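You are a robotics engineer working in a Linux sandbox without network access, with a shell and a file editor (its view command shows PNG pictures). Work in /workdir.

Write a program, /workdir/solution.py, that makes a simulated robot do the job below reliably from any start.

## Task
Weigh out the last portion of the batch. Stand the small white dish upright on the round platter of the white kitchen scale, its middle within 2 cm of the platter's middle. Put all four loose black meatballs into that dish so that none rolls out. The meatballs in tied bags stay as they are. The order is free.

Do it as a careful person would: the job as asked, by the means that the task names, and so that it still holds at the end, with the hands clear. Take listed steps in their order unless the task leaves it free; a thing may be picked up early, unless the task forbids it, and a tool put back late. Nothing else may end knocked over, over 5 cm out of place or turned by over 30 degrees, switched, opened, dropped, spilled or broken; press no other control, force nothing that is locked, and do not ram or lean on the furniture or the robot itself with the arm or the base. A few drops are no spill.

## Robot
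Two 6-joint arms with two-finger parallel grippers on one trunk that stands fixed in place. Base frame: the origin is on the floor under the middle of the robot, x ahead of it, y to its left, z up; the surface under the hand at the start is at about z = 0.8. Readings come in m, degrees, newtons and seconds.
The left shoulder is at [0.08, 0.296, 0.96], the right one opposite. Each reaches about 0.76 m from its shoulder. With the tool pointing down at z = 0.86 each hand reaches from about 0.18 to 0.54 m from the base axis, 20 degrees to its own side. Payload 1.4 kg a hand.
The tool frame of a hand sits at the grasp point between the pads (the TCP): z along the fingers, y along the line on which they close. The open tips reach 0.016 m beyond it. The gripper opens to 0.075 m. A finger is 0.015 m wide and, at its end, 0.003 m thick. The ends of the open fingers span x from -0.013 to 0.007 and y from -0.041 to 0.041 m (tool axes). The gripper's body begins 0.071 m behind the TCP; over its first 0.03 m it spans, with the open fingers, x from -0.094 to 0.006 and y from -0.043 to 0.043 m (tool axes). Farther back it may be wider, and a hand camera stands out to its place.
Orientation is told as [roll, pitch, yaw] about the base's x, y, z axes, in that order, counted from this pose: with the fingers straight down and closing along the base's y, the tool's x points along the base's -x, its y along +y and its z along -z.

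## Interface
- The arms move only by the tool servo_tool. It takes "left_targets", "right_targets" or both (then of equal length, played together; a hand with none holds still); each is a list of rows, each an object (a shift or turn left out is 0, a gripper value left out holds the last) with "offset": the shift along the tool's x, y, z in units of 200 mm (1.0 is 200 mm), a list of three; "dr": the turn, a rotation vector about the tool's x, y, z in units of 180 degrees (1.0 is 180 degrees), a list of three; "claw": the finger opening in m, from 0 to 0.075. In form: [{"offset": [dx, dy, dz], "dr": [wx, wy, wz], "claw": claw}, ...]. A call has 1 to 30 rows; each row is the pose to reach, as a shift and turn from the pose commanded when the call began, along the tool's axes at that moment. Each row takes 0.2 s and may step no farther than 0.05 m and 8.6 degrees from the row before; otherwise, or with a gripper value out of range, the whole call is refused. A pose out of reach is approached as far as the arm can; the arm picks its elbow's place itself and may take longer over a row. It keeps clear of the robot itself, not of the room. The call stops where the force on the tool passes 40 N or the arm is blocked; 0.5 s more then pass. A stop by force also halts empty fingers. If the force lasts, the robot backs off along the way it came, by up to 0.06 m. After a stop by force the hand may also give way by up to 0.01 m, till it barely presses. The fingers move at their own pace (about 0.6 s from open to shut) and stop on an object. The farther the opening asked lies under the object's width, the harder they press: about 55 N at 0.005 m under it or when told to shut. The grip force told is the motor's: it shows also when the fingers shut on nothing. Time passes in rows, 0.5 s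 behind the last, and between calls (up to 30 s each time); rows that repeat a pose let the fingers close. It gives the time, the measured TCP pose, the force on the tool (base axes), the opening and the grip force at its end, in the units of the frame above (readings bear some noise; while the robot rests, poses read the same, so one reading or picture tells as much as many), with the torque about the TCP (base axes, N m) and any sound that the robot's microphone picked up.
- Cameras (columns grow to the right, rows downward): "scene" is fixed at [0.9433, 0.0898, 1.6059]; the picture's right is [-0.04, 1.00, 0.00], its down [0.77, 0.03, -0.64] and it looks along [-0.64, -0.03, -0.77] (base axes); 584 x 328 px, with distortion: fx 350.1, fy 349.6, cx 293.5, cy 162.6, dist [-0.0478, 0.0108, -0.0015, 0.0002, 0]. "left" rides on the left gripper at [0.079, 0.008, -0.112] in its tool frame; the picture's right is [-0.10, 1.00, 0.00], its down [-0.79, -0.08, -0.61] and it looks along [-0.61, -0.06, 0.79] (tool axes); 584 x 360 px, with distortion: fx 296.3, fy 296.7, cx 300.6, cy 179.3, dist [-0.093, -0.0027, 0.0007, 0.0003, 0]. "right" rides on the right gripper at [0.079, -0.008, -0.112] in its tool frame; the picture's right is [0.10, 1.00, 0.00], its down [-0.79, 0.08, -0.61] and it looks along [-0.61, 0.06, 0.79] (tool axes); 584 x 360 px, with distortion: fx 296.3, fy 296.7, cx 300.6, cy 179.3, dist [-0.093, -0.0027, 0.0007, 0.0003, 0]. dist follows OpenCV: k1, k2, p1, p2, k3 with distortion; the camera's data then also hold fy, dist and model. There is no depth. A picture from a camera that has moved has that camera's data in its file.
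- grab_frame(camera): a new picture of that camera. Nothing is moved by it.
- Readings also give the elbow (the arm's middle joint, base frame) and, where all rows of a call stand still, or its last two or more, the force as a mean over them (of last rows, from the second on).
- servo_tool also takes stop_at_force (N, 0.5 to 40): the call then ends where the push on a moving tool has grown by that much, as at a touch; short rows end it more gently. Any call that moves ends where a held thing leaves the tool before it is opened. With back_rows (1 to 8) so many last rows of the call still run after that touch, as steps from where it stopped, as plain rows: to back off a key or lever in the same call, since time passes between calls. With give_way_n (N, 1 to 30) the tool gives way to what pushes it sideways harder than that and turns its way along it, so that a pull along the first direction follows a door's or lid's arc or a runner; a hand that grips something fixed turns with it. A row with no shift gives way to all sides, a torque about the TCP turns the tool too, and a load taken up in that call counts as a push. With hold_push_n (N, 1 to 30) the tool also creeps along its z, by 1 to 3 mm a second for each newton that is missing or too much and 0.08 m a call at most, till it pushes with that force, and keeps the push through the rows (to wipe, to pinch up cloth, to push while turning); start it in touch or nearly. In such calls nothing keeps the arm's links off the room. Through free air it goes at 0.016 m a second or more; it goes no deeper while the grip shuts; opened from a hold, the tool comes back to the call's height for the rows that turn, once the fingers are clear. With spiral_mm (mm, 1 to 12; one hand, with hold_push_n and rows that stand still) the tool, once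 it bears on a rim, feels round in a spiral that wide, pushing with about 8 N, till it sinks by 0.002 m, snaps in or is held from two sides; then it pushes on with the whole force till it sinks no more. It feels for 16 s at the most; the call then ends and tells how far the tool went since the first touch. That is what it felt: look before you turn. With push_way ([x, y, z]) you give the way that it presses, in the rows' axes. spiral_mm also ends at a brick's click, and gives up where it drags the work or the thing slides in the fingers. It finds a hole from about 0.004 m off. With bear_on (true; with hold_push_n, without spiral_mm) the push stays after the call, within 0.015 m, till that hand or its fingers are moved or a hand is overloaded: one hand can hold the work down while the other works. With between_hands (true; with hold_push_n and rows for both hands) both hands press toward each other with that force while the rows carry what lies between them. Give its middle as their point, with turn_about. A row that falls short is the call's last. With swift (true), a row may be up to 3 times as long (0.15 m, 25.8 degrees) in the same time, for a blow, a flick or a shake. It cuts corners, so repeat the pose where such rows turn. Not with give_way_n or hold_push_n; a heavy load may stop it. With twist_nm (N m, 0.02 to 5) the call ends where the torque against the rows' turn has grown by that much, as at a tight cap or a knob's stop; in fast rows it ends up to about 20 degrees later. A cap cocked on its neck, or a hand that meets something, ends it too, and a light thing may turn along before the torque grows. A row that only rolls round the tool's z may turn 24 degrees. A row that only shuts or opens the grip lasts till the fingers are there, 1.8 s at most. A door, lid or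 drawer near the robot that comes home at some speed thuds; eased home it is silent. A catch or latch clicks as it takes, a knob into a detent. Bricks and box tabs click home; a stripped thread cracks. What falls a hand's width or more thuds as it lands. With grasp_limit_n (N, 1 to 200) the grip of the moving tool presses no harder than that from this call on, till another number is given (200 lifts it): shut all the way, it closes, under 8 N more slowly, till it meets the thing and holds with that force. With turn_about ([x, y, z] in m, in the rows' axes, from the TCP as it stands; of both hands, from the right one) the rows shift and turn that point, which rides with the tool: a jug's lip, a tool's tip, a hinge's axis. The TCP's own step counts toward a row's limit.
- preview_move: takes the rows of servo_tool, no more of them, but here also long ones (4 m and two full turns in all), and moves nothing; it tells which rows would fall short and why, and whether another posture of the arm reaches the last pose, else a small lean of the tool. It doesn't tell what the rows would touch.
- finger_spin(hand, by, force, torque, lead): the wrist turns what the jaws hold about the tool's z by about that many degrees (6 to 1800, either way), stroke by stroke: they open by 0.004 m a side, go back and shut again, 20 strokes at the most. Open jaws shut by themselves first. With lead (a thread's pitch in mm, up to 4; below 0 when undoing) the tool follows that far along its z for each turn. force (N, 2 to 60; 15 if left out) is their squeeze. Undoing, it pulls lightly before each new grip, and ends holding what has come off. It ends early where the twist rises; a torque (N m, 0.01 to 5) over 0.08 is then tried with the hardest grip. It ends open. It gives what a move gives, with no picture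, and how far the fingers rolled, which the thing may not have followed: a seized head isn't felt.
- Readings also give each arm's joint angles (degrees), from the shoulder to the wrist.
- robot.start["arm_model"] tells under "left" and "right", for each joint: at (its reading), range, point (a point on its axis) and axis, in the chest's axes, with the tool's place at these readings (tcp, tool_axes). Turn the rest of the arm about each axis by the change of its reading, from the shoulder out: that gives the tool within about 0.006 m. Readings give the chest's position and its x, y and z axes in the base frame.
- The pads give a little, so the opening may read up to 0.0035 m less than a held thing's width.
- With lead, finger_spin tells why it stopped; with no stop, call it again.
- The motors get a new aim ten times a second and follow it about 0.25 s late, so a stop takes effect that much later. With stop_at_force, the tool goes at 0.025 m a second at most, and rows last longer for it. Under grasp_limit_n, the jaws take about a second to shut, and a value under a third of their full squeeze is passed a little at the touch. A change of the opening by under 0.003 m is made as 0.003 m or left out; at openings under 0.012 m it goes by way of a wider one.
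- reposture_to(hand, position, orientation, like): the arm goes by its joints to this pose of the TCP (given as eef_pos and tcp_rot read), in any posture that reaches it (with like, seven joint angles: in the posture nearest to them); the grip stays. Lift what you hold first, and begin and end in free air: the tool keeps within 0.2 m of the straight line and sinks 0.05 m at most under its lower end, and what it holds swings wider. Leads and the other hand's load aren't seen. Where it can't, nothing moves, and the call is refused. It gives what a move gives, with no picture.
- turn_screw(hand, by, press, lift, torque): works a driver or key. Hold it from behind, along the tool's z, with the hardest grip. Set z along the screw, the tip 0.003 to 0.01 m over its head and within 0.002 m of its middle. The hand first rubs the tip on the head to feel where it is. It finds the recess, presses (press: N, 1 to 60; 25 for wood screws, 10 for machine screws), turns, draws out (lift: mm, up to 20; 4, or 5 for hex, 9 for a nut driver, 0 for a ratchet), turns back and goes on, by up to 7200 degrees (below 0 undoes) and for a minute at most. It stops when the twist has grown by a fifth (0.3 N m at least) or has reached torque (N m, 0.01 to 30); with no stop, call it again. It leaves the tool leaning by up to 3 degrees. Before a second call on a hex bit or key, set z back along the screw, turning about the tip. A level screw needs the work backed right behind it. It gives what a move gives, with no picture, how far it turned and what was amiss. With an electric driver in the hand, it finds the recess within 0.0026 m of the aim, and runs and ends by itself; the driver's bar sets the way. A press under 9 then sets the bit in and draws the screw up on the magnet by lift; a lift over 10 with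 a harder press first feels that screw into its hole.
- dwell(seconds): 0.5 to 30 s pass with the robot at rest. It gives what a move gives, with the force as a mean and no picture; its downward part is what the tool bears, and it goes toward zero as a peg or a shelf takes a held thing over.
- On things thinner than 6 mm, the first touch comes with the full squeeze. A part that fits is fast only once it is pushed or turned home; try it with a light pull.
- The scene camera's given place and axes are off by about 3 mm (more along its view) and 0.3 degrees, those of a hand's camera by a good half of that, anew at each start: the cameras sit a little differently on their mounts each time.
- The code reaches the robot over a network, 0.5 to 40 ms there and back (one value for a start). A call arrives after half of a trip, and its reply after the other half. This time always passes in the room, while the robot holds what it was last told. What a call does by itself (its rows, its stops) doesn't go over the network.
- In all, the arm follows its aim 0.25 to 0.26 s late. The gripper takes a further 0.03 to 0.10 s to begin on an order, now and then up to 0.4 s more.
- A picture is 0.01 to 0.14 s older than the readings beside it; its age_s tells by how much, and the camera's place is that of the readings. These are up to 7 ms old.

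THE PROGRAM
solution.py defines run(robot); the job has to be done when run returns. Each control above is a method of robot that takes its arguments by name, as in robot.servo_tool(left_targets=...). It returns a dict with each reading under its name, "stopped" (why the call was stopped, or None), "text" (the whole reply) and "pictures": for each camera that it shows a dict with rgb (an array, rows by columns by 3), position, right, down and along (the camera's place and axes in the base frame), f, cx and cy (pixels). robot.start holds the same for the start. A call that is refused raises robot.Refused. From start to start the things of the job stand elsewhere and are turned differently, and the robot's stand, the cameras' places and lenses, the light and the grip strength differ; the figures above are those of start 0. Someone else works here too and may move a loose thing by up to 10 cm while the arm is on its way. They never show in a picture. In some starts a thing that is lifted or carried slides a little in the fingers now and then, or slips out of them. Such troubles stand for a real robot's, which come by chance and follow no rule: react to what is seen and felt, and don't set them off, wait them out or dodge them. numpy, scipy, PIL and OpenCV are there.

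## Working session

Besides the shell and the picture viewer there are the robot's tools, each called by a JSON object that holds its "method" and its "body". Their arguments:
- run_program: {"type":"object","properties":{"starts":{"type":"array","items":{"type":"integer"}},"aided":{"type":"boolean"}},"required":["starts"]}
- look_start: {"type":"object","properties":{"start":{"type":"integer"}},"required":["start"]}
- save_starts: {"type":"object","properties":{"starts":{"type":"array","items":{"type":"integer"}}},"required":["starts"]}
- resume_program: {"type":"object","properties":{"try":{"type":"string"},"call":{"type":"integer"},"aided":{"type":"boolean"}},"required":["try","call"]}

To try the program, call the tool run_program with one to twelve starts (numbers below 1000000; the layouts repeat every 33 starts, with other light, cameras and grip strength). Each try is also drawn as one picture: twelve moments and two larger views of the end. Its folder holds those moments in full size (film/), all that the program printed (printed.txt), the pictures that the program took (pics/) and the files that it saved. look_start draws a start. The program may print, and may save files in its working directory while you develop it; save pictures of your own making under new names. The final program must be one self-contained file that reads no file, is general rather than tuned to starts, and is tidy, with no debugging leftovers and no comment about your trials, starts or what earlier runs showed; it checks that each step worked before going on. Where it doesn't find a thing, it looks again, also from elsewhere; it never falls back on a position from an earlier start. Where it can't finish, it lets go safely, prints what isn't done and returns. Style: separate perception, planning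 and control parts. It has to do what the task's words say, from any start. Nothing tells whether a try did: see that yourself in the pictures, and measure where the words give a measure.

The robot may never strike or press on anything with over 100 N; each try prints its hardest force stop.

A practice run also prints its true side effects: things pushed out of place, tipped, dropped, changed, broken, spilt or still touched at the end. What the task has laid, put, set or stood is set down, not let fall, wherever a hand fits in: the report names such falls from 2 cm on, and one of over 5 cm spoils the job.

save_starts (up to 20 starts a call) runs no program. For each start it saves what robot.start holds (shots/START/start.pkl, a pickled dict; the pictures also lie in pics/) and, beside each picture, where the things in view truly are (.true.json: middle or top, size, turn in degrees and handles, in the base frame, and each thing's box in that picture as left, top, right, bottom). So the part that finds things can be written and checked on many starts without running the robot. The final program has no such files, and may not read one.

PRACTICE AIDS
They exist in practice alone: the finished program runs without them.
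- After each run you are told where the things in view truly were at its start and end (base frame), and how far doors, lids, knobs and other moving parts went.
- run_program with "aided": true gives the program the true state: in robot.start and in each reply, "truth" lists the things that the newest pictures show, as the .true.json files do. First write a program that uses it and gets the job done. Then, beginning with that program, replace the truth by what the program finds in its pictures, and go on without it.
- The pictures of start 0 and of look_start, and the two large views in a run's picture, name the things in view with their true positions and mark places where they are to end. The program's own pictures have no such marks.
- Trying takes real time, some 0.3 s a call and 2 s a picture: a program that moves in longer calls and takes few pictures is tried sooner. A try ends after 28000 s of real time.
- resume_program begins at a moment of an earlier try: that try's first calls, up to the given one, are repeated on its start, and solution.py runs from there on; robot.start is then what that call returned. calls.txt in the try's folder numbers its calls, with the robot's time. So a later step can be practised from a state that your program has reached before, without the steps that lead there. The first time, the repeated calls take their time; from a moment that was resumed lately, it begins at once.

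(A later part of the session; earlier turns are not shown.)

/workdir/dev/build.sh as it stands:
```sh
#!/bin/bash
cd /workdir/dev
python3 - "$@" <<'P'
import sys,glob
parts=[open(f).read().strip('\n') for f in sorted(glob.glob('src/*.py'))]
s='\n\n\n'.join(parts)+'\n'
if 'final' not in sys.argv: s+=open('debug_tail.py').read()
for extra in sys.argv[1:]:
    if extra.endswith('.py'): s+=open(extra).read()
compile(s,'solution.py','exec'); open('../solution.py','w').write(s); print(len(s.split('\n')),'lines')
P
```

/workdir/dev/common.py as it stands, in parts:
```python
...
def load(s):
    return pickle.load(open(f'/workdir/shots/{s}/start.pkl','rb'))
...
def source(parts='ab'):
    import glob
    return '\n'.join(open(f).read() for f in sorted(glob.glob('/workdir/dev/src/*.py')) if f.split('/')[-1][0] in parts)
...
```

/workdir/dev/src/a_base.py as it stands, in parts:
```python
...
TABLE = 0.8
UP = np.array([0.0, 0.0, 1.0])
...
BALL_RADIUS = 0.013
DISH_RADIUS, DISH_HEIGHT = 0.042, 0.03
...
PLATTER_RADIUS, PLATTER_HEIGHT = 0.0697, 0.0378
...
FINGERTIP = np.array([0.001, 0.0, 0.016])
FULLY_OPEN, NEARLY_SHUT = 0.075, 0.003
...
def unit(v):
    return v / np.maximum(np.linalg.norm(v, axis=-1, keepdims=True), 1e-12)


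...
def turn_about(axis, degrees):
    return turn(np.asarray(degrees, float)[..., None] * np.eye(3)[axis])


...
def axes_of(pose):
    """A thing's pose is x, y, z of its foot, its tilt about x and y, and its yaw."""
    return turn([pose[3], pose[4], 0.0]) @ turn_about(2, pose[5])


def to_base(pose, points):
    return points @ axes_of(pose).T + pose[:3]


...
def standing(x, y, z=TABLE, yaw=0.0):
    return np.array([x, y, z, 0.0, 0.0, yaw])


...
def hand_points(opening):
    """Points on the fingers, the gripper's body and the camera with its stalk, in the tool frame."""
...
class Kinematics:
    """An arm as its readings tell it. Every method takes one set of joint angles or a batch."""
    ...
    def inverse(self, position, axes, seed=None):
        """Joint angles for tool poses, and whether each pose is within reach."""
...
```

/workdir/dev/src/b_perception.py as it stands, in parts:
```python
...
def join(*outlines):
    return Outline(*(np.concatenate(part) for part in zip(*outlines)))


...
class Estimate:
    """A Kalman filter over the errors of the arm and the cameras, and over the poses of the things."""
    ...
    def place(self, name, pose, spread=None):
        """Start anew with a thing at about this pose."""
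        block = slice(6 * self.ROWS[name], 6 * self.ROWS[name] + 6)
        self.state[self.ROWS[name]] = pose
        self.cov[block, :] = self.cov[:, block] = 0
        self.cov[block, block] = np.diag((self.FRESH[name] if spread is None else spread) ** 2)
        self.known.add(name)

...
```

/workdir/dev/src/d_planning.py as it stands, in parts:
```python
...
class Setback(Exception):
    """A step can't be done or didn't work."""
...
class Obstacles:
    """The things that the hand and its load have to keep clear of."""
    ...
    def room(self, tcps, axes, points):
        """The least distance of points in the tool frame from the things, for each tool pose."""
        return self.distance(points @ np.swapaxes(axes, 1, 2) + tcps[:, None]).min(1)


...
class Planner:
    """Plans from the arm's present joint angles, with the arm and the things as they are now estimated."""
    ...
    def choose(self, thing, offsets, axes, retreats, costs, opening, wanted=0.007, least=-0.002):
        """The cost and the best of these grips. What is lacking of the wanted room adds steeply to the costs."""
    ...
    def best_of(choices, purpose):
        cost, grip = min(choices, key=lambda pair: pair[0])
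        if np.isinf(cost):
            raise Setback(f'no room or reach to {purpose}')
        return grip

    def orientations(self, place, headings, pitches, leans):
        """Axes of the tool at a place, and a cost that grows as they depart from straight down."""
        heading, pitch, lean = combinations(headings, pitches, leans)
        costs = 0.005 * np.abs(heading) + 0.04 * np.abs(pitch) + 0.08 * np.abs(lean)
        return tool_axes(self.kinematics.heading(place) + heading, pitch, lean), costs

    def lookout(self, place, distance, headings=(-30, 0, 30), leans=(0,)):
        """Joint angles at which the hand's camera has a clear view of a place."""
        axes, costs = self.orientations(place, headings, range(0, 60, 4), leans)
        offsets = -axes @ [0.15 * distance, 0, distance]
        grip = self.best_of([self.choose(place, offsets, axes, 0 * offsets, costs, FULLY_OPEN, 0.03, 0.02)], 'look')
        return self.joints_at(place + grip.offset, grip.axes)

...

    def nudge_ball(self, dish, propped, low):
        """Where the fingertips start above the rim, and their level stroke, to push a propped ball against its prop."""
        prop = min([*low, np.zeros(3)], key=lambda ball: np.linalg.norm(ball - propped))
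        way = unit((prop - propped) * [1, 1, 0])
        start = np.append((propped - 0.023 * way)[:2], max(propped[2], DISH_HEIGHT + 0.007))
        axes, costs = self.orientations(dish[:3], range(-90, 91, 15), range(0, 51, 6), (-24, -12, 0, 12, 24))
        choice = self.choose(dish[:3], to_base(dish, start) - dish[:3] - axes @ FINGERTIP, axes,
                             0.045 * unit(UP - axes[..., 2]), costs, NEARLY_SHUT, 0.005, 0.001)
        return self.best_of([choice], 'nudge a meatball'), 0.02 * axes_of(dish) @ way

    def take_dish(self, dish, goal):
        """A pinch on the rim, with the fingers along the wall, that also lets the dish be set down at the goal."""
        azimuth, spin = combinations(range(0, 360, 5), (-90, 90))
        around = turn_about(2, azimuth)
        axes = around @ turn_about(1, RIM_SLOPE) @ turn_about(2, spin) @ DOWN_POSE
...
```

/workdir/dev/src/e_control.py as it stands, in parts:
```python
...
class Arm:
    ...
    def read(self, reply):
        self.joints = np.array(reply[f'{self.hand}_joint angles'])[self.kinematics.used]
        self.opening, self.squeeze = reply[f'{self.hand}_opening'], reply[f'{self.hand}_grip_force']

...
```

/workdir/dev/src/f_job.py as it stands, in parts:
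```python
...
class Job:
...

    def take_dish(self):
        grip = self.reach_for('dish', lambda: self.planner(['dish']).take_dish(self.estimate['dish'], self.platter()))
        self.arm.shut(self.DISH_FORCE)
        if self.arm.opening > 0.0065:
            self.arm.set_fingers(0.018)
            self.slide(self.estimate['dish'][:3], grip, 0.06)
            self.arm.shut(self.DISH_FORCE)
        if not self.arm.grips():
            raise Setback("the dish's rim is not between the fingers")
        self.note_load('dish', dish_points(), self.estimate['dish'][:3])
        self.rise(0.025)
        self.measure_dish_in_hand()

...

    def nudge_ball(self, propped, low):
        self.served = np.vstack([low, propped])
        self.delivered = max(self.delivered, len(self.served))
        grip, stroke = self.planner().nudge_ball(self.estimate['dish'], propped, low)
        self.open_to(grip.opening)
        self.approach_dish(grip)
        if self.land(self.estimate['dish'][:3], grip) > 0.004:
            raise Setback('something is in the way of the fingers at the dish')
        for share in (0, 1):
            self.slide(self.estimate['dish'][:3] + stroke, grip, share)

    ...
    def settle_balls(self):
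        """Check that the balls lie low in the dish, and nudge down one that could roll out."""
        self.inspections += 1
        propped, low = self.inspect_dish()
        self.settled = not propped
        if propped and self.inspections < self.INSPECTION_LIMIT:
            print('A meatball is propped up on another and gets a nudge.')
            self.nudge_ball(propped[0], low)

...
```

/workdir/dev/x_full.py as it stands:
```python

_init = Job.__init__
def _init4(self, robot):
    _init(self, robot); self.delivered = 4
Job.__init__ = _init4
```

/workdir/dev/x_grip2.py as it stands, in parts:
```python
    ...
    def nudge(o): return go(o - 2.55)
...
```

```bash
cd /workdir/dev; cp -r src src_bak_118; cat > t_insp5.py <<'P'
from common import *
exec(source('abcd'))
st=load(0); K=Kinematics(st,'left')
CFG=[([21,-17,34],[[-15,14,22],[14,15,20],[2,-7,19]]),([12,24,34],[[-9,-18,22],[10,3,19],[-20,6,22]])]
def plan(P,dish,propped,low,swerve,back=0.023,up=0.007):
    prop = min([*low, np.zeros(3)], key=lambda ball: np.linalg.norm(ball - propped))
    way = turn_about(2,swerve)@unit((prop - propped) * [1, 1, 0])
    start = np.append((propped - back * way)[:2], max(propped[2], DISH_HEIGHT + up))
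    axes, costs = P.orientations(dish[:3], range(-90, 91, 15), range(0, 57, 4), (-24, -12, 0, 12, 24))
    return P.choose(dish[:3], to_base(dish, start) - dish[:3] - axes @ FINGERTIP, axes, 0.045 * unit(UP - axes[..., 2]), costs, NEARLY_SHUT, 0.005, -0.004), way
for pl in ([.576,-.075],[.52,-.09]):
    E=Estimate(K); pl=np.array([*pl,TABLE+PLATTER_HEIGHT]); E.place('scale',standing(*pl[:2])); E.place('dish',standing(*pl))
    q=Planner(K,K.HOME,Obstacles(E)).lookout(pl+.03*UP,.08,(60,),range(-24,25,12))
    for D,O in CFG[:1]:
      for a in range(0,360,45):
        R=turn_about(2,a); d=R@np.array(D)/1e3; o=np.array(O)@R.T/1e3
        P=Planner(K,q,Obstacles(E,[],np.vstack([o,d])+pl))
        row=[]
        for sw in (0,-30,30,-60,60,-85,85):
            (c,g),way=plan(P,E['dish'],d,o,sw)
            if g is None: row.append('none'.ljust(24)); continue
            s=0.02*way; H=hand_points(g.opening)
            r0=min(P.obstacles.room((pl+g.offset+k*g.retreat)[None],g.axes[None],H)[0] for k in (0,.15,.35))
            r1=Obstacles(E,[],o+pl).room((pl+g.offset+s*np.linspace(0,1,5)[:,None]),np.array([g.axes]*5),H).min()
            push=(BALL_RADIUS-np.linalg.norm(H@g.axes.T+g.offset+s-d,axis=1).min())
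            row.append(('c%2.0f %4.1f/%3.1f t%2.0f p%2.0f%s'%(c,r0*1e3,r1*1e3,np.degrees(np.arccos(-g.axes[2,2])),push*1e3,'' if K.inverse(pl+g.offset+s,g.axes)[1] else '!')).ljust(24))
        print(pl[0],'%3d'%a,'|'.join(row))
P
python3 t_insp5.py
```

```text
0.576   0 c19 -0.6/1.4 t52 p10    |c 8  2.8/1.2 t56 p11    |c 9  2.0/2.0 t53 p10    |c 7  2.4/2.4 t52 p10    |c 5  3.5/3.5 t49 p10    |c 5  3.5/3.5 t49 p10    |c 3  5.3/8.1 t48 p10    
0.576  45 c 4  4.4/2.2 t56 p10    |c 8  3.1/1.5 t56 p11    |c 5  3.6/2.3 t45 p10    |c19 -0.9/1.5 t52 p10    |c 5  3.0/3.0 t44 p10    |c 5  4.0/4.1 t49 p11    |c 3  4.9/4.9 t44 p 9    
0.576  90 c 3  5.5/2.9 t44 p10    |c 3  5.1/2.7 t48 p10    |c 3  5.5/3.2 t40 p 9!   |c 6  4.8/1.7 t52 p11    |c 4  3.4/3.2 t40 p 9!   |c11  1.3/2.0 t57 p10    |c 3  6.1/6.1 t33 p 9!   
0.576 135 c 2  5.5/3.5 t36 p 9    |c 2  6.3/3.6 t36 p10    |c 2  5.2/3.5 t36 p 9!   |c 3  4.9/3.2 t40 p10    |c 2  5.2/3.5 t36 p 9    |c 5  2.9/3.3 t40 p10    |c 3  4.1/4.1 t36 p 9    
0.576 180 c 2  5.8/3.8 t32 p 9!   |c 2  4.9/3.8 t32 p 9!   |c 2  6.1/3.5 t36 p 9!   |c 2  5.3/3.5 t36 p10!   |c 2  4.8/3.2 t40 p 9    |c 3  4.0/3.5 t36 p 9    |c 4  4.4/4.4 t38 p10    
0.576 225 c 2  5.2/3.5 t36 p 9    |c 2  6.1/3.5 t36 p 9    |c 2  5.7/3.6 t36 p10    |c 2  5.8/3.8 t32 p 9!   |c 4  3.3/3.2 t40 p10    |c 2  4.7/3.5 t36 p 9    |c 4  4.2/4.2 t41 p10    
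0.576 270 c 2  6.2/3.0 t44 p10    |c 2  6.0/3.3 t40 p 9    |c 4  4.8/1.8 t53 p10    |c 2  5.3/3.2 t40 p 9    |c 8  2.2/2.2 t53 p10    |c 3  5.1/3.1 t33 p 9!   |c10  2.2/8.6 t59 p11    
0.576 315 c 5  4.3/2.3 t49 p11    |c 3  5.0/2.0 t49 p10    |c19 -0.9/1.7 t52 p10    |c 4  5.1/1.9 t49 p 9    |c 8  2.8/2.8 t57 p10    |c 5  3.2/2.9 t44 p 9    |c 3  5.1/7.5 t56 p10    
0.52   0 c 7  3.7/1.7 t49 p11    |c 5  4.2/1.9 t46 p11    |c 6  2.7/3.0 t44 p10    |c 5  3.0/2.9 t44 p10    |c 4  4.1/4.1 t41 p10    |c 4  4.3/4.3 t41 p10    |c 2  5.9/8.3 t40 p10    
0.52  45 c 3  4.4/3.1 t44 p10    |c 5  4.5/1.9 t49 p10    |c 4  4.1/2.9 t38 p 9    |c10  1.4/2.2 t42 p11    |c 4  3.5/3.5 t36 p10    |c 4  4.0/4.0 t45 p10    |c 2  5.1/5.1 t36 p 9    
0.52  90 c 2  5.3/3.5 t36 p10    |c 2  4.8/3.5 t36 p 9    |c 2  5.1/3.8 t32 p 9    |c 5  4.5/3.1 t33 p11    |c 3  5.5/5.3 t24 p 9    |c 7  2.7/3.0 t41 p10    |c 3  4.2/4.2 t32 p 9!   
0.52 135 c 2  5.8/3.9 t32 p 9    |c 2  6.2/3.9 t32 p10    |c 2  5.1/3.8 t32 p 9!   |c 2  4.9/3.8 t32 p10    |c 2  4.9/4.2 t28 p 9    |c 3  3.7/3.9 t32 p10    |c 2  4.6/4.6 t28 p 9    
0.52 180 c 2  5.0/4.2 t28 p 9    |c 2  5.8/3.8 t32 p 9    |c 2  5.5/3.9 t32 p 9    |c 2  6.2/4.2 t28 p10    |c 2  5.2/4.2 t28 p 9    |c 2  5.0/4.2 t28 p 9    |c 3  4.9/4.9 t30 p11    
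0.52 225 c 2  5.0/3.8 t32 p 9    |c 2  5.2/4.2 t28 p 9    |c 2  6.4/3.9 t32 p10    |c 2  5.0/4.2 t28 p 9    |c 4  3.6/3.5 t36 p10    |c 2  5.0/3.8 t32 p 9    |c 3  4.5/4.5 t38 p10    
0.52 270 c 2  5.4/3.5 t36 p10    |c 2  5.8/3.6 t36 p 9    |c 3  5.1/2.6 t41 p10    |c 2  5.0/3.8 t32 p 9!   |c 6  2.7/3.0 t41 p10    |c 3  5.0/5.1 t24 p 9!   |c 6  4.4/9.0 t42 p11    
0.52 315 c 3  5.2/2.0 t49 p10    |c 3  4.5/2.7 t48 p10    |c 9  2.0/1.0 t59 p11    |c 4  3.9/2.6 t41 p 9    |c 6  3.7/3.7 t45 p10    |c 4  3.5/3.5 t36 p 9    |c 3  5.8/7.7 t48 p10    
```

```bash
cd /workdir/dev; python3 - <<'P'
import re
f='src/d_planning.py'; s=open(f).read()
a=s.index('    def nudge_ball'); b=s.index('    def take_dish')
s=s[:a]+'''    def nudge_ball(self, dish, propped, low):
        """Where the fingertips start above the rim, and their level stroke, to push a propped ball against its prop."""
        prop = min([*low, np.zeros(3)], key=lambda ball: np.linalg.norm(ball - propped))
        axes, costs = self.orientations(dish[:3], range(-90, 91, 15), range(0, 57, 4), (-24, -12, 0, 12, 24))
        choices = []
        for swerve in (0, -30, 30, -60, 60):
            way = turn_about(2, swerve) @ unit((prop - propped) * [1, 1, 0])
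            start = to_base(dish, np.append((propped - 0.023 * way)[:2], max(propped[2], DISH_HEIGHT + 0.007)))
            cost, grip = self.choose(dish[:3], start - dish[:3] - axes @ FINGERTIP, axes,
                                     0.045 * unit(UP - axes[..., 2]), costs, NEARLY_SHUT, 0.005, 0.001)
            choices.append((cost + 0.12 * abs(swerve), (grip, 0.02 * axes_of(dish) @ way)))
        return self.best_of(choices, 'nudge a meatball')

'''+s[b:]
s=s.replace('''        cost, grip = min(choices, key=lambda pair: pair[0])
        if np.isinf(cost):
            raise Setback(f'no room or reach to {purpose}')
        return grip''','''        cost, best = min(choices, key=lambda pair: pair[0])
        if np.isinf(cost):
            raise Setback(f'no room or reach to {purpose}')
        return best''')
open(f,'w').write(s)
f='src/f_job.py'; s=open(f).read()
s=s.replace("print('A meatball is propped up on another and gets a nudge.')","print('A meatball is propped up on another.')")
open(f,'w').write(s)
P
./build.sh x_full.py; sed -n 275,295p ../runs/118_start3028/calls.txt | cut -c1-150
```

```text
1667 lines
275 359.3 s grab_frame
276 359.4 s grab_frame
277 364.4 s servo_tool
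278 364.4 s grab_frame
279 364.4 s grab_frame
280 368.4 s servo_tool
281 368.5 s grab_frame
282 368.5 s grab_frame
283 372.8 s servo_tool
284 372.8 s grab_frame
285 372.8 s grab_frame
286 378.0 s servo_tool
287 378.0 s grab_frame
288 381.4 s servo_tool
289 381.4 s grab_frame
290 384.8 s servo_tool
291 384.9 s grab_frame
292 386.9 s servo_tool
293 389.9 s servo_tool
294 389.9 s grab_frame
295 389.9 s grab_frame
```

{"method": "resume_program", "body": {"try": "118_start3028", "call": 283, "aided": true}}

```text
start 3028: the program crashed; ended at 373 s after 0 calls; force stops 0; side effects: none; picture: runs/119_start3028/film.png
truly, at the start (base frame, m): dip dish middle [0.471, 0.198, 0.815], turned -85.0 degrees; scale platter middle [0.565, -0.08, 0.834], turned -90.0 degrees; black meatball middle [0.646, 0.17, 0.814], turned -14.0 degrees; black meatball middle [0.675, 0.115, 0.814], turned -173.0 degrees; black meatball middle [0.639, 0.229, 0.814], turned 145.0 degrees; black meatball middle [0.688, 0.226, 0.815], turned -56.0 degrees; power key middle [0.449, -0.092, 0.828], slid to -0.0 (shut 0.0, open 0.001); tare key middle [0.449, -0.114, 0.828], slid to -0.0 (shut 0.0, open 0.001); light key middle [0.449, -0.136, 0.828], slid to -0.0 (shut 0.0, open 0.001); kitchen scale middle [0.53, -0.08, 0.816], turned -90.0 degrees
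truly, at the end (base frame, m): dip dish middle [0.576, -0.075, 0.853], turned 7.0 degrees; scale platter middle [0.565, -0.08, 0.834], turned -90.0 degrees; black meatball middle [0.56, -0.06, 0.859], turned 126.0 degrees; black meatball middle [0.578, -0.082, 0.859], turned -175.0 degrees; black meatball middle [0.592, -0.06, 0.859], turned 168.0 degrees; black meatball middle [0.597, -0.092, 0.873], turned -82.0 degrees; light key middle [0.449, -0.136, 0.828], slid to -0.0 (shut 0.0, open 0.001); steel tray middle [0.759, 0.179, 0.824], turned -92.0 degrees; tare key middle [0.449, -0.114, 0.828], slid to -0.0 (shut 0.0, open 0.001); power key middle [0.449, -0.092, 0.828], slid to -0.0 (shut 0.0, open 0.001); zip bag of flour middle [0.643, -0.53, 0.828], turned -76.0 degrees; kitchen scale middle [0.53, -0.08, 0.816], turned -90.0 degrees; zip bag of flour middle [0.651, -0.536, 0.82], turned -83.0 degrees
truly, parts that move: power key slides from 0 (shut) to 1 (open) mm: -0 at the start, -0 to -0 on the way, -0 at the end; tare key slides from 0 (shut) to 1 (open) mm: -0 at the start, -0 to -0 on the way, -0 at the end; light key slides from 0 (shut) to 1 (open) mm: -0 at the start, -0 to -0 on the way, -0 at the end
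Traceback (most recent call last):
  File "solution.py", line 1646, in run
    _run(_Robot(robot))
    ~~~~^^^^^^^^^^^^^^^
  File "solution.py", line 1566, in run
    Job(robot).run()
    ~~~^^^^^^^
  File "solution.py", line 1665, in _init4
    _init(self, robot); self.delivered = 4
    ~~~~~^^^^^^^^^^^^^
  File "solution.py", line 1222, in __init__
    self.eyes = Eyes(robot, self.arm, self.other_arm)
                ~~~~^^^^^^^^^^^^^^^^^^^^^^^^^^^^^^^^^
  File "solution.py", line 756, in __init__
    view, (tcp, tool) = View(robot.start['pictures']['left']), arm.kinematics.forward(arm.joints)
                             ~~~~~~~~~~~~~~~~~~~~~~~^^^^^^^^
KeyError: 'left'
```

{"method": "resume_program", "body": {"try": "118_start3028", "call": 285, "aided": true}}

```text
start 3028: the program ran to its end; ended at 449 s after 50 calls; force stops 0; side effects: none; picture: runs/120_start3028/film.png
truly, at the start (base frame, m): dip dish middle [0.471, 0.198, 0.815], turned -85.0 degrees; scale platter middle [0.565, -0.08, 0.834], turned -90.0 degrees; black meatball middle [0.646, 0.17, 0.814], turned -14.0 degrees; black meatball middle [0.675, 0.115, 0.814], turned -173.0 degrees; black meatball middle [0.639, 0.229, 0.814], turned 145.0 degrees; black meatball middle [0.688, 0.226, 0.815], turned -56.0 degrees; power key middle [0.449, -0.092, 0.828], slid to -0.0 (shut 0.0, open 0.001); tare key middle [0.449, -0.114, 0.828], slid to -0.0 (shut 0.0, open 0.001); light key middle [0.449, -0.136, 0.828], slid to -0.0 (shut 0.0, open 0.001); kitchen scale middle [0.53, -0.08, 0.816], turned -90.0 degrees
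truly, at the end (base frame, m): dip dish middle [0.572, -0.07, 0.853], turned 5.0 degrees; scale platter middle [0.565, -0.08, 0.834], turned -90.0 degrees; black meatball middle [0.557, -0.057, 0.858], turned 124.0 degrees; black meatball middle [0.561, -0.086, 0.858], turned -164.0 degrees; black meatball middle [0.587, -0.055, 0.859], turned 164.0 degrees; black meatball middle [0.591, -0.081, 0.859], turned -90.0 degrees; power key middle [0.449, -0.092, 0.828], slid to -0.0 (shut 0.0, open 0.001); tare key middle [0.449, -0.114, 0.828], slid to -0.0 (shut 0.0, open 0.001); kitchen scale middle [0.53, -0.08, 0.816], turned -90.0 degrees; light key middle [0.449, -0.136, 0.828], slid to -0.0 (shut 0.0, open 0.001); zip bag of flour middle [0.643, -0.53, 0.828], turned -76.0 degrees; steel tray middle [0.759, 0.179, 0.824], turned -92.0 degrees; zip bag of flour middle [0.651, -0.536, 0.82], turned -83.0 degrees
truly, parts that move: power key slides from 0 (shut) to 1 (open) mm: -0 at the start, -0 to -0 on the way, -0 at the end; tare key slides from 0 (shut) to 1 (open) mm: -0 at the start, -0 to -0 on the way, -0 at the end; light key slides from 0 (shut) to 1 (open) mm: -0 at the start, -0 to -0 on the way, -0 at the end
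A meatball is propped up on another.
Done: the dish stands on the platter with all the meatballs in it.
```

```bash
cd /workdir; cp dev/solution_final_108.py solution.py; grep -n -A32 "== nudge" runs/120_start3028/dbg.txt | cut -c1-220; grep -n "PROPPED\|TRUE" runs/120_start3028/dbg.txt
```

```text
55: 413.8 == nudge call 28
56- 413.8   plan nudge at [575.3 -71.9 839.8] off [ 20.1 -34.2  45.9] tilt 59 lean -24 open 3 room 2.8 q [ 42.  60.  53.  13. 121.  51.]
57- 413.8   stroke [-11.   16.7   0. ]
58- 417.5   claw 0.003 -> 0.0030 grip 0.0
59- 419.4   move left [ 567.2 -108.3  940.9] miss [ 0.3 -2.2 -2.4] F [6.6, -6.9, 0.5] open 0.0030 sq 0.1 sag [ 0.  -0.6  0.6 -0.2  0.5 -0.2]
60- 419.4 LOOK #17 left arm [-0.7  1.8 -0.5] 0.5deg d[-0.9, -0.2, -0.0] d0.70 t0.46 / d0.77 t0.53 
61- 421.9   move left [ 584.9 -108.2  913.2] miss [0.4 2.2 0.4] F [-6.2, 5.6, -0.9] open 0.0030 sq 0.1 sag [ 0.1 -0.2  0.4 -0.4  0.1  0.2]
62- 421.9 LOOK #18 left arm [ 0.4 -1.1  0.7] 0.3deg d[-1.0, -0.1, -0.0] d0.87 t0.49 / d0.85 t0.52 
63- 423.6   move left [ 589.3 -111.4  900.7] miss [-0.5 -1.2  0.4] F [-8.4, 6.3, -0.8] open 0.0030 sq 0.1 sag [-0.  -0.2  0.3 -0.2  0.2  0. ]
64- 424.8   move left [ 593.2 -110.6  891.2] miss [-1.1  0.2 -1.3] F [-6.9, 5.5, -0.4] open 0.0030 sq 0.1 sag [-0.1 -0.4  0.5 -0.7 -0.  -0.1]
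65- 424.8   LANDED [-1.1  0.2 -1.3] ang 0.9 F [-6.9, 5.5, -0.4]
66- 426.3   move left [586.4 -95.3 893.5] miss [ 3.  -1.4  1.2] F [6.1, -5.3, -0.1] open 0.0030 sq 0.0 sag [ 0.1 -1.   1.9 -1.2  0.1 -0.3]
67- 428.3   move left [561.2 -91.8 930.1] miss [ 0.2 -0.7 -1.1] F [6.3, -5.0, 0.2] open 0.0030 sq 0.2 sag [ 0.  -0.9  1.3 -0.6  0.3  0.1]
68- 428.3 == survey call 37
69- 431.8   move left [ 365.1  149.  1023.6] miss [1.8 1.8 0.5] F [1.7, -2.0, 1.1] open 0.0030 sq 0.0 sag [ 0.4 -0.3  0.5 -0.3  0.2  0.6]
70- 433.0   claw 0.075 -> 0.0749 grip 0.0
71- 433.0 LOOK #19 scene arm [-0.2  0.5  0. ] 0.1deg d[-1.4, 3.5, 0.0] d1.00 s0.78 t0.68 
72- 433.0 LOOK #20 left arm [ 0.8 -0.   1.4] 0.3deg d[0.5, -0.7, 0.0] f0.66 / d0.93 s0.85 t0.89 
73- 433.0   balls tray []
74- 433.0   balls tray []
75- 433.0   in dish [[10, 14], [-18, 14], [16, -10], [-12, -14]]
76- 433.0 == inspect call 41
77- 437.4   move left [545.2 -50.5 941.6] miss [ 2.3 -2.7 -2.1] F [5.6, -4.1, 2.3] open 0.0749 sq 0.0 sag [ 0.  -1.3  1.9 -0.5  0.3  0. ]
78- 437.4 LOOK #21 left arm [ 0.3  1.8 -0.8] 0.8deg d[-1.3, 1.3, 0.0] f0.72 / d0.87 s0.82 
79- 440.8   move left [538.  -50.4 940.2] miss [ 1.2 -0.9 -2.4] F [7.1, -4.9, 0.8] open 0.0749 sq 0.1 sag [ 0.1 -1.   1.4 -0.8  0.3  0. ]
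80- 440.8 LOOK #22 left arm [-1.6 -3.2 -0.3] 0.8deg d[-0.2, 0.1, 0.0] f0.97 / d0.97 t0.63 
81- 444.3   move left [521.3 -81.9 936.7] miss [ 0.3 -1.2 -0. ] F [-4.5, 7.6, -1.8] open 0.0749 sq 0.1 sag [ 0.  -0.7  1.5 -0.8  0.3  0.2]
82- 444.3 LOOK #23 left arm [0.3 1.8 0.4] 0.5deg d[-0.9, 0.0, -0.0] f0.92 / d0.82 t0.59 / d0.83 t0.60 
83- 444.3   PROPPED [] low [[14.0, 14.0, 19.0], [-15.0, 14.0, 22.0], [18.0, -12.0, 18.0], [-14.0, -16.0, 21.0]]
84- 444.3   TRUE [[-15.0, 13.0, 20.0], [-11.0, -16.0, 20.0], [15.0, 15.0, 21.0], [19.0, -11.0, 21.0]]
85- 444.3 == survey call 47
86- 449.1   move left [ 365.   145.5 1022.5] miss [ 1.4 -0.9  0.2] F [3.8, -2.9, 1.9] open 0.0749 sq 0.1 sag [ 0.  -0.2  0.4  0.1  0.2  0.2]
87- 449.1 LOOK #24 scene arm [ 0.1 -0.   0.1] 0.0deg d[1.3, -0.3, -0.0] d1.00 s0.81 t0.68 
53: 413.8   PROPPED [[21.0, -17.0, 34.0]] low [[-15.0, 14.0, 21.0], [14.0, 15.0, 20.0], [3.0, -8.0, 19.0]]
54: 413.8   TRUE [[-16.0, 15.0, 21.0], [2.0, -7.0, 21.0], [16.0, 15.0, 21.0], [21.0, -17.0, 35.0]]
83: 444.3   PROPPED [] low [[14.0, 14.0, 19.0], [-15.0, 14.0, 22.0], [18.0, -12.0, 18.0], [-14.0, -16.0, 21.0]]
84: 444.3   TRUE [[-15.0, 13.0, 20.0], [-11.0, -16.0, 20.0], [15.0, 15.0, 21.0], [19.0, -11.0, 21.0]]
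```

View /workdir/runs/120_start3028/film.png

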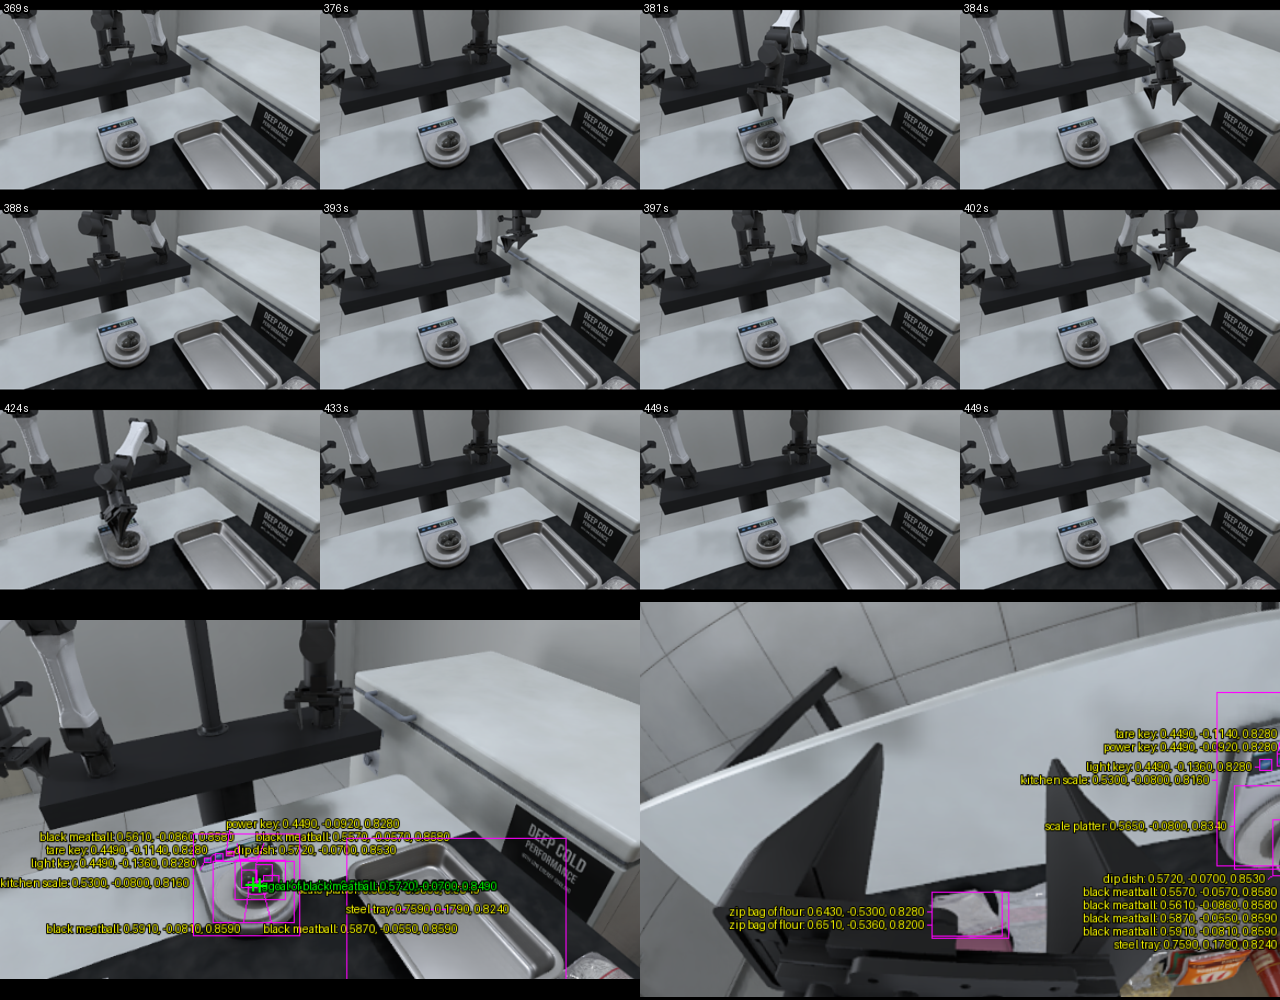

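```bash
cd /workdir; grep -n "== \|plan \|LANDED\|in dish\|SETBACK" runs/118_start3028/dbg.txt | sed -n 1,110p | cut -c1-170
```

```text
2:   4.2 == survey call 1
8:   6.2   in dish []
9:   6.2 == take_dish call 4
10:   6.2   plan take_dish at [465.8 201.4 799.7] off [-19.6 -37.2  35.7] tilt 10 lean 10 open 28 room 18.8 q [ 24.  46.  74.  59. 101.   0.]
14:  11.4   plan take_dish at [466.6 199.8 799.8] off [-19.7 -37.2  35.6] tilt 10 lean 10 open 28 room 18.7 q [ 24.  47.  73.  60. 101.   1.]
19:  14.6 SETBACK the dish is not where it was < move_dish take_dish reach_for confirm
20:  14.6 == recover call 11
22:  17.3 == survey call 12
29:  21.3   in dish []
30:  21.3 == take_dish call 16
31:  21.3   plan take_dish at [405.6 119.5 800.3] off [12.4 40.  35.9] tilt 10 lean -10 open 28 room 19.6 q [18. 42. 82. 57. 81. -1.]
35:  25.3   plan take_dish at [406.3 120.6 800.4] off [12.4 40.  35.9] tilt 10 lean -10 open 28 room 19.6 q [17. 42. 82. 57. 81. -1.]
41:  31.2   LANDED [1.4 0.2 0.2] ang 0.3 F [-0.3, -0.1, 1.6]
47:  35.7 == stand_dish call 28
48:  35.7   plan set_dish at [562.6 -78.9 838.1] off [-38.2  18.   35.8] tilt 19 lean -19 open 20 room 16.6 q [34. 63. 37. 61. 90. 99.]
52:  40.0   plan set_dish at [562.7 -79.  838.1] off [-37.3  15.4  31.9] tilt 19 lean -18 open 20 room 12.7 q [ 34.  62.  39.  60.  91. 106.]
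58:  46.0   LANDED [ 2.2 -2.5  2.6] ang 0.4 F [7.0, -4.0, 0.3]
61:  48.7 == survey call 37
68:  53.7   in dish []
69:  53.7 == take_ball call 41
70:  53.7   plan take_ball at [669.6 116.  814.5] off [-5.3  5.7  4.9] tilt 45 lean 0 open 38 room -1.5 q [ 12.  67.  44.  28.  67. -24.]
74:  61.0   plan take_ball at [670.8 117.4 814.5] off [-5.8  4.4  5.6] tilt 41 lean 12 open 38 room -0.0 q [ 16.  67.  44.  29.  80. -29.]
81:  71.6   LANDED [4.5 0.7 3.3] ang 1.8 F [7.0, -0.6, 1.9]
99:  90.3 == serve_ball call 66
101:  90.3   plan serve_ball at [567.4 -79.4 838.5] off [ 3.4  3.6 34.5] tilt 42 lean 0 open 36 room 8.3 q [36. 65. 36. 37. 90.  2.]
110: 101.2   LANDED [-2.3 -0.5  0.6] ang 1.3 F [-5.4, 4.2, -0.8]
117: 109.4 == survey call 80
124: 113.9   in dish []
125: 113.9 == take_ball call 84
126: 113.9   plan take_ball at [647.5 167.4 814.5] off [-6.6  0.3  6.5] tilt 33 lean 0 open 44 room 6.0 q [14. 64. 46. 37. 97. 12.]
130: 119.6   plan take_ball at [643.6 171.  814.2] off [-6.2  0.3  6.8] tilt 30 lean 0 open 44 room 5.9 q [14. 67. 39. 44. 96. 12.]
137: 126.4   LANDED [ 0.   0.7 -0.1] ang 0.4 F [-10.7, 2.5, 0.2]
168: 157.7 == serve_ball call 122
170: 157.7   plan serve_ball at [568.4 -76.9 838.7] off [-0.7  4.1 32.1] tilt 42 lean 0 open 34 room 7.7 q [ 39.  64.  38.  37. 102.  15.]
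178: 168.4   LANDED [-0.4  0.8  1.2] ang 2.0 F [5.6, -5.4, 0.6]
188: 178.4 == survey call 138
195: 183.8   in dish [[-18, 12]]
196: 183.8 == take_ball call 142
197: 183.8   plan take_ball at [682.9 227.  814.5] off [-6.9  0.8  6.1] tilt 36 lean 0 open 44 room 5.8 q [ 7. 69. 38. 37. 91.  2.]
201: 189.9   plan take_ball at [683.4 226.9 814.5] off [-7.2  0.9  5.7] tilt 39 lean 0 open 44 room 5.7 q [ 7. 65. 46. 30. 91.  2.]
207: 197.8   LANDED [-0.2 -1.4 -0. ] ang 0.5 F [-8.1, 0.7, 1.0]
239: 230.4 == serve_ball call 180
241: 230.4   plan serve_ball at [575.  -75.7 838.9] off [ 9.3 -7.2 31.7] tilt 48 lean 0 open 34 room 4.9 q [36. 63. 44. 25. 91.  2.]
249: 241.4   LANDED [ 0.3 -0.6  2. ] ang 1.1 F [-2.3, 0.0, 2.2]
255: 247.7 == survey call 192
262: 253.2   in dish [[4, -10], [-18, 14]]
263: 253.2 == take_ball call 196
264: 253.2   plan take_ball at [649.7 216.3 814.5] off [-4.7  1.6  8.7] tilt 30 lean 0 open 38 room 5.2 q [ 8. 67. 40. 44. 86. -8.]
269: 260.3 SETBACK the ball is not where it was < move_ball take_ball reach_for confirm
270: 260.3 == recover call 200
272: 262.8 == survey call 201
279: 267.1   in dish [[4, -10], [-18, 14]]
280: 267.1 == take_ball call 205
281: 267.1   plan take_ball at [649.7 216.1 814.5] off [-4.7  1.6  8.7] tilt 30 lean 0 open 38 room 5.1 q [ 8. 67. 39. 44. 86. -8.]
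286: 274.4 SETBACK the ball is not where it was < move_ball take_ball reach_for confirm
287: 274.4 == recover call 209
289: 276.6 == survey call 210
296: 280.9   in dish [[4, -10], [-18, 14]]
297: 280.9 == take_ball call 214
298: 280.9   plan take_ball at [633.4 228.5 814.5] off [-4.4  1.5  8.9] tilt 28 lean -6 open 38 room 0.1 q [ 6. 63. 45. 44. 85.  3.]
303: 288.0   plan take_ball at [633.6 227.5 814.1] off [-4.4  1.5  8.9] tilt 28 lean -6 open 38 room -0.1 q [ 6. 64. 44. 45. 84.  3.]
310: 297.1   LANDED [1.7 0.2 2.2] ang 1.1 F [-10.2, 0.8, 1.1]
342: 327.7 == serve_ball call 254
344: 327.7   plan serve_ball at [573.1 -72.5 839.2] off [ 6.2 16.9 46.4] tilt 49 lean -12 open 33 room 3.2 q [ 39.  59.  49.  29. 118.  45.]
351: 339.7   LANDED [-0.4  0.3  0.7] ang 1.1 F [-6.5, 5.2, -0.7]
355: 344.0 == survey call 263
362: 348.3   in dish [[12, 14], [6, -10], [-18, 14]]
400: 372.8 == inspect call 285
409: 384.8 == nudge call 291
410: 384.8 SETBACK no room or reach to nudge a meatball < settle_balls nudge_ball nudge_ball best_of
411: 384.8 == recover call 291
413: 386.9 == survey call 292
419: 389.9   in dish [[12, 14], [6, -10], [-18, 14]]
457: 414.7 == inspect call 313
466: 427.2 == nudge call 319
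467: 427.2 SETBACK no room or reach to nudge a meatball < settle_balls nudge_ball nudge_ball best_of
468: 427.2 == recover call 319
470: 429.6 == survey call 320
476: 432.8   in dish [[12, 14], [6, -10], [-18, 14]]
514: 458.2 == inspect call 341
523: 470.8 == nudge call 347
524: 470.8 SETBACK no room or reach to nudge a meatball < settle_balls nudge_ball nudge_ball best_of
525: 470.8 == recover call 347
527: 473.2 == survey call 348
533: 476.3   in dish [[12, 14], [6, -10], [-18, 14]]
571: 501.5 == inspect call 369
580: 513.8 == survey call 375
586: 517.8   in dish [[12, 14], [6, -10], [-18, 14]]
```

```bash
cd /workdir/dev; ./build.sh final; cp ../solution.py /tmp/cand.py; cp solution_final_108.py ../solution.py; awk 'length>120' /tmp/cand.py | wc -l; grep -n -i "truth\|open(\|pickle\|trial\|start [0-9]\|debug\|TODO" /tmp/cand.py; python3 -m pyflakes /tmp/cand.py 2>&1 | head; diff solution_final_108.py /tmp/cand.py
```

```text
1567 lines
0
694:    trials = [[]]
699:        trials.append(chosen)
700:    return spots[max(trials, key=lambda chosen: dark @ covers[chosen].any(0) - price * len(chosen))]
python3.13: No module named pyflakes
35a36
> PROPPED_HEIGHT = DISH_HEIGHT - 0.002
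47c48,49
< FULLY_OPEN = 0.075
---
> FINGERTIP = np.array([0.001, 0.0, 0.016])
> FULLY_OPEN, NEARLY_SHUT = 0.075, 0.003
588a591,596
> def spoke_slopes(gradient, centres, spokes):
>     """The slopes of brightness at the ends of spokes: outward along them, and by size across them."""
>     slopes, ways = sample(gradient, centres + spokes), unit(spokes)
>     return (slopes * ways).sum(-1), np.abs(slopes[..., 0] * ways[..., 1] - slopes[..., 1] * ways[..., 0])
> 
> 
594,595c602
<     spokes = camera.project(outlines) - centres
<     ways, gradient, votes = unit(spokes), camera.gradient(1.0), 0
---
>     spokes, gradient, votes = camera.project(outlines) - centres, camera.gradient(1.0), 0
597,599c604,605
<         slopes = sample(gradient, centres + share * spokes)
<         outward = (slopes * ways).sum(-1) - np.abs(slopes[..., 0] * ways[..., 1] - slopes[..., 1] * ways[..., 0])
<         votes = np.maximum(votes, np.tanh(outward / 0.07) * (1 - 5 * (share - 1) ** 2))
---
>         outward, across = spoke_slopes(gradient, centres, share * spokes)
>         votes = np.maximum(votes, np.tanh((outward - across) / 0.07) * (1 - 5 * (share - 1) ** 2))
604a611,622
> def heap_scores(estimate, camera, spots):
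>     """How much of an outline of a ball's size each spot has, even a faint one against other balls."""
>     outlines = ball_outlines(camera, spots, BALL_RADIUS, 28)
>     visible = estimate.in_sight(camera, outlines)
>     centres = camera.project(spots)[:, None]
>     spokes, gradient, votes = camera.project(outlines) - centres, camera.gradient(0.8), 0
>     for share in np.linspace(0.86, 1.14, 7):
>         outward, across = spoke_slopes(gradient, centres, share * spokes)
>         votes = np.maximum(votes, np.tanh((np.abs(outward) - 2 * across) / 0.025))
>     return (votes * visible).sum(1) / np.maximum(visible.sum(1), 22)
> 
> 
684a703,716
> def find_propped_balls(sights, whole, partial):
>     """The balls that lie high on others and those on the dish's floor, in its frame, from close sights of it.
> 
>     Nothing hides a high ball, so its outline has to be nearly whole from every side.
>     """
>     spots = np.vstack([ground_grid(z, ((-0.03, 0.031),) * 2).reshape(-1, 3) for z in np.arange(0.017, 0.046, 0.002)])
>     radii = np.linalg.norm(spots[:, :2], axis=1)
>     spots = spots[radii < np.interp(spots[:, 2], (0.023, 0.033), (0.025, 0.031))]
>     scores = np.mean([heap_scores(s.estimate, s.camera, to_base(s.estimate['dish'], spots)) for s in sights], 0)
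>     propped = [ball for ball in peaks(spots, scores, whole) if ball[2] > PROPPED_HEIGHT]
>     low = peaks(spots, scores * (spots[:, 2] < DISH_FLOOR + BALL_RADIUS + 0.003), partial)
>     return propped, np.reshape(without_doubles(propped + low)[len(propped):BALL_COUNT], (-1, 3))
> 
> 
718a751
>     BALL_ON_TOP, BALL_BENEATH = 0.78, 0.45
815a849,851
>     def propped_balls(self, sights):
>         return find_propped_balls(sights, self.BALL_ON_TOP, self.BALL_BENEATH)
> 
930c966
<         cost, grip = min(choices, key=lambda pair: pair[0])
---
>         cost, best = min(choices, key=lambda pair: pair[0])
933c969
<         return grip
---
>         return best
941c977
<     def lookout(self, place, distance):
---
>     def lookout(self, place, distance, headings=(-30, 0, 30), leans=(0,)):
943c979
<         axes, costs = self.orientations(place, (-30, 0, 30), range(0, 60, 4), (0,))
---
>         axes, costs = self.orientations(place, headings, range(0, 60, 4), leans)
967a1004,1016
>     def nudge_ball(self, dish, propped, low):
>         """Where the fingertips start above the rim, and their level stroke, to push a propped ball against its prop."""
>         prop = min([*low, np.zeros(3)], key=lambda ball: np.linalg.norm(ball - propped))
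>         axes, costs = self.orientations(dish[:3], range(-90, 91, 15), range(0, 57, 4), (-24, -12, 0, 12, 24))
>         choices = []
>         for swerve in (0, -30, 30, -60, 60):
>             way = turn_about(2, swerve) @ unit((prop - propped) * [1, 1, 0])
>             start = to_base(dish, np.append((propped - 0.023 * way)[:2], max(propped[2], DISH_HEIGHT + 0.007)))
>             cost, grip = self.choose(dish[:3], start - dish[:3] - axes @ FINGERTIP, axes,
>                                      0.045 * unit(UP - axes[..., 2]), costs, NEARLY_SHUT, 0.005, 0.001)
>             choices.append((cost + 0.12 * abs(swerve), (grip, 0.02 * axes_of(dish) @ way)))
>         return self.best_of(choices, 'nudge a meatball')
> 
1168c1217
<     STEP_LIMIT = 20
---
>     STEP_LIMIT, INSPECTION_LIMIT = 22, 4
1177c1226,1227
<         self.delivered = self.setbacks = 0
---
>         self.delivered = self.setbacks = self.inspections = 0
>         self.settled = False
1277a1328,1338
>     def inspect_dish(self):
>         """Look into the dish closely from three sides; give the balls that are propped up and those that lie low."""
>         sights = []
>         for heading in (-60, 0, 60):
>             mouth = to_base(self.estimate['dish'], DISH_HEIGHT * UP)
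>             self.travel(self.planner().lookout(mouth, 0.08, (heading,), range(-24, 25, 12)))
>             sights.append(self.eyes.look('left'))
>             if 'dish' not in sights[-1].seen:
>                 raise Setback('the dish is not where it was')
>         return self.eyes.propped_balls(sights)
> 
1372,1374c1433
<     def serve_ball(self):
<         width = self.arm.opening + 0.001
<         grip = self.planner().serve_ball(self.estimate['dish'], self.served[:3], self.load.origin, width)
---
>     def approach_dish(self, grip):
1378a1438,1442
> 
>     def serve_ball(self):
>         width = self.arm.opening + 0.001
>         grip = self.planner().serve_ball(self.estimate['dish'], self.served[:3], self.load.origin, width)
>         self.approach_dish(grip)
1383a1448
>         self.settled = False
1386a1452,1462
>     def nudge_ball(self, propped, low):
>         self.served = np.vstack([low, propped])
>         self.delivered = max(self.delivered, len(self.served))
>         grip, stroke = self.planner().nudge_ball(self.estimate['dish'], propped, low)
>         self.open_to(grip.opening)
>         self.approach_dish(grip)
>         if self.land(self.estimate['dish'][:3], grip) > 0.004:
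>             raise Setback('something is in the way of the fingers at the dish')
>         for share in (0, 1):
>             self.slide(self.estimate['dish'][:3] + stroke, grip, share)
> 
1445a1522,1530
>     def settle_balls(self):
>         """Check that the balls lie low in the dish, and nudge down one that could roll out."""
>         self.inspections += 1
>         propped, low = self.inspect_dish()
>         self.settled = not propped
>         if propped and self.inspections < self.INSPECTION_LIMIT:
>             print('A meatball is propped up on another.')
>             self.nudge_ball(propped[0], low)
> 
1449c1534,1536
<         return self.move_ball if self.loose else None
---
>         if self.loose:
>             return self.move_ball
>         return None if self.settled or self.inspections == self.INSPECTION_LIMIT else self.settle_balls
1456a1544,1545
>         if len(self.served) and not self.settled:
>             undone.append('the meatballs are not all seen to lie low in the dish')
```

```bash
cd /workdir/dev; grep -n -B14 -A8 "trials = " src/b_perception.py src/c_eyes.py | cut -c1-160; sed -i 's/\btrials\b/guesses/g' src/*.py; ./build.sh final; awk 'length>120' ../solution.py | wc -l; cp -r src src_bak_121; cp ../solution.py solution_final_121.py; md5sum ../solution.py
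```

```text
src/c_eyes.py-111-    if not len(mouth):
src/c_eyes.py-112-        return NO_POINTS
src/c_eyes.py-113-    inside = sample(camera.light, camera.project(mouth))
src/c_eyes.py-114-    rim = sample(camera.light, camera.project(to_base(dish, DISH_RADIUS * ring(60) + DISH_HEIGHT * UP)))
src/c_eyes.py-115-    dark = np.clip((0.7 * np.percentile(rim, 70) + 0.3 * inside.mean() - 0.45 - inside) / 0.2, -0.6, 1)
src/c_eyes.py-116-    spots = grid[radii < 0.0255] + (DISH_FLOOR + BALL_RADIUS) * UP
src/c_eyes.py-117-    rays, offsets = unit(mouth - camera.position), to_base(dish, spots - 0.004 * UP) - camera.position
src/c_eyes.py-118-    covers = ((offsets ** 2).sum(1)[:, None] - (offsets @ rays.T) ** 2 < (1.02 * BALL_RADIUS) ** 2).astype(float)
src/c_eyes.py-119-    apart = np.linalg.norm(spots[:, None] - spots, axis=-1) > 1.9 * BALL_RADIUS
src/c_eyes.py-120-    price = 0.19 * np.pi * (BALL_RADIUS / GRID_STEP) ** 2
src/c_eyes.py-121-
src/c_eyes.py-122-    def with_best_added(chosen):
src/c_eyes.py-123-        return chosen + [np.where(apart[chosen].all(0), covers @ (dark * ~covers[chosen].any(0)), -np.inf).argmax()]
src/c_eyes.py-124-
src/c_eyes.py:125:    trials = [[]]
src/c_eyes.py-126-    for count, first in itertools.product(range(1, most + 1), np.flatnonzero(covers @ dark > 0)[::5]):
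src/c_eyes.py-127-        chosen = [first]
src/c_eyes.py-128-        for _ in range(2 * count):
src/c_eyes.py-129-            chosen = with_best_added(chosen[1:] if len(chosen) == count else chosen)
src/c_eyes.py-130-        trials.append(chosen)
src/c_eyes.py-131-    return spots[max(trials, key=lambda chosen: dark @ covers[chosen].any(0) - price * len(chosen))]
src/c_eyes.py-132-
src/c_eyes.py-133-
1567 lines
0
f24443cb5357672d295683245a46e2a5  ../solution.py
```

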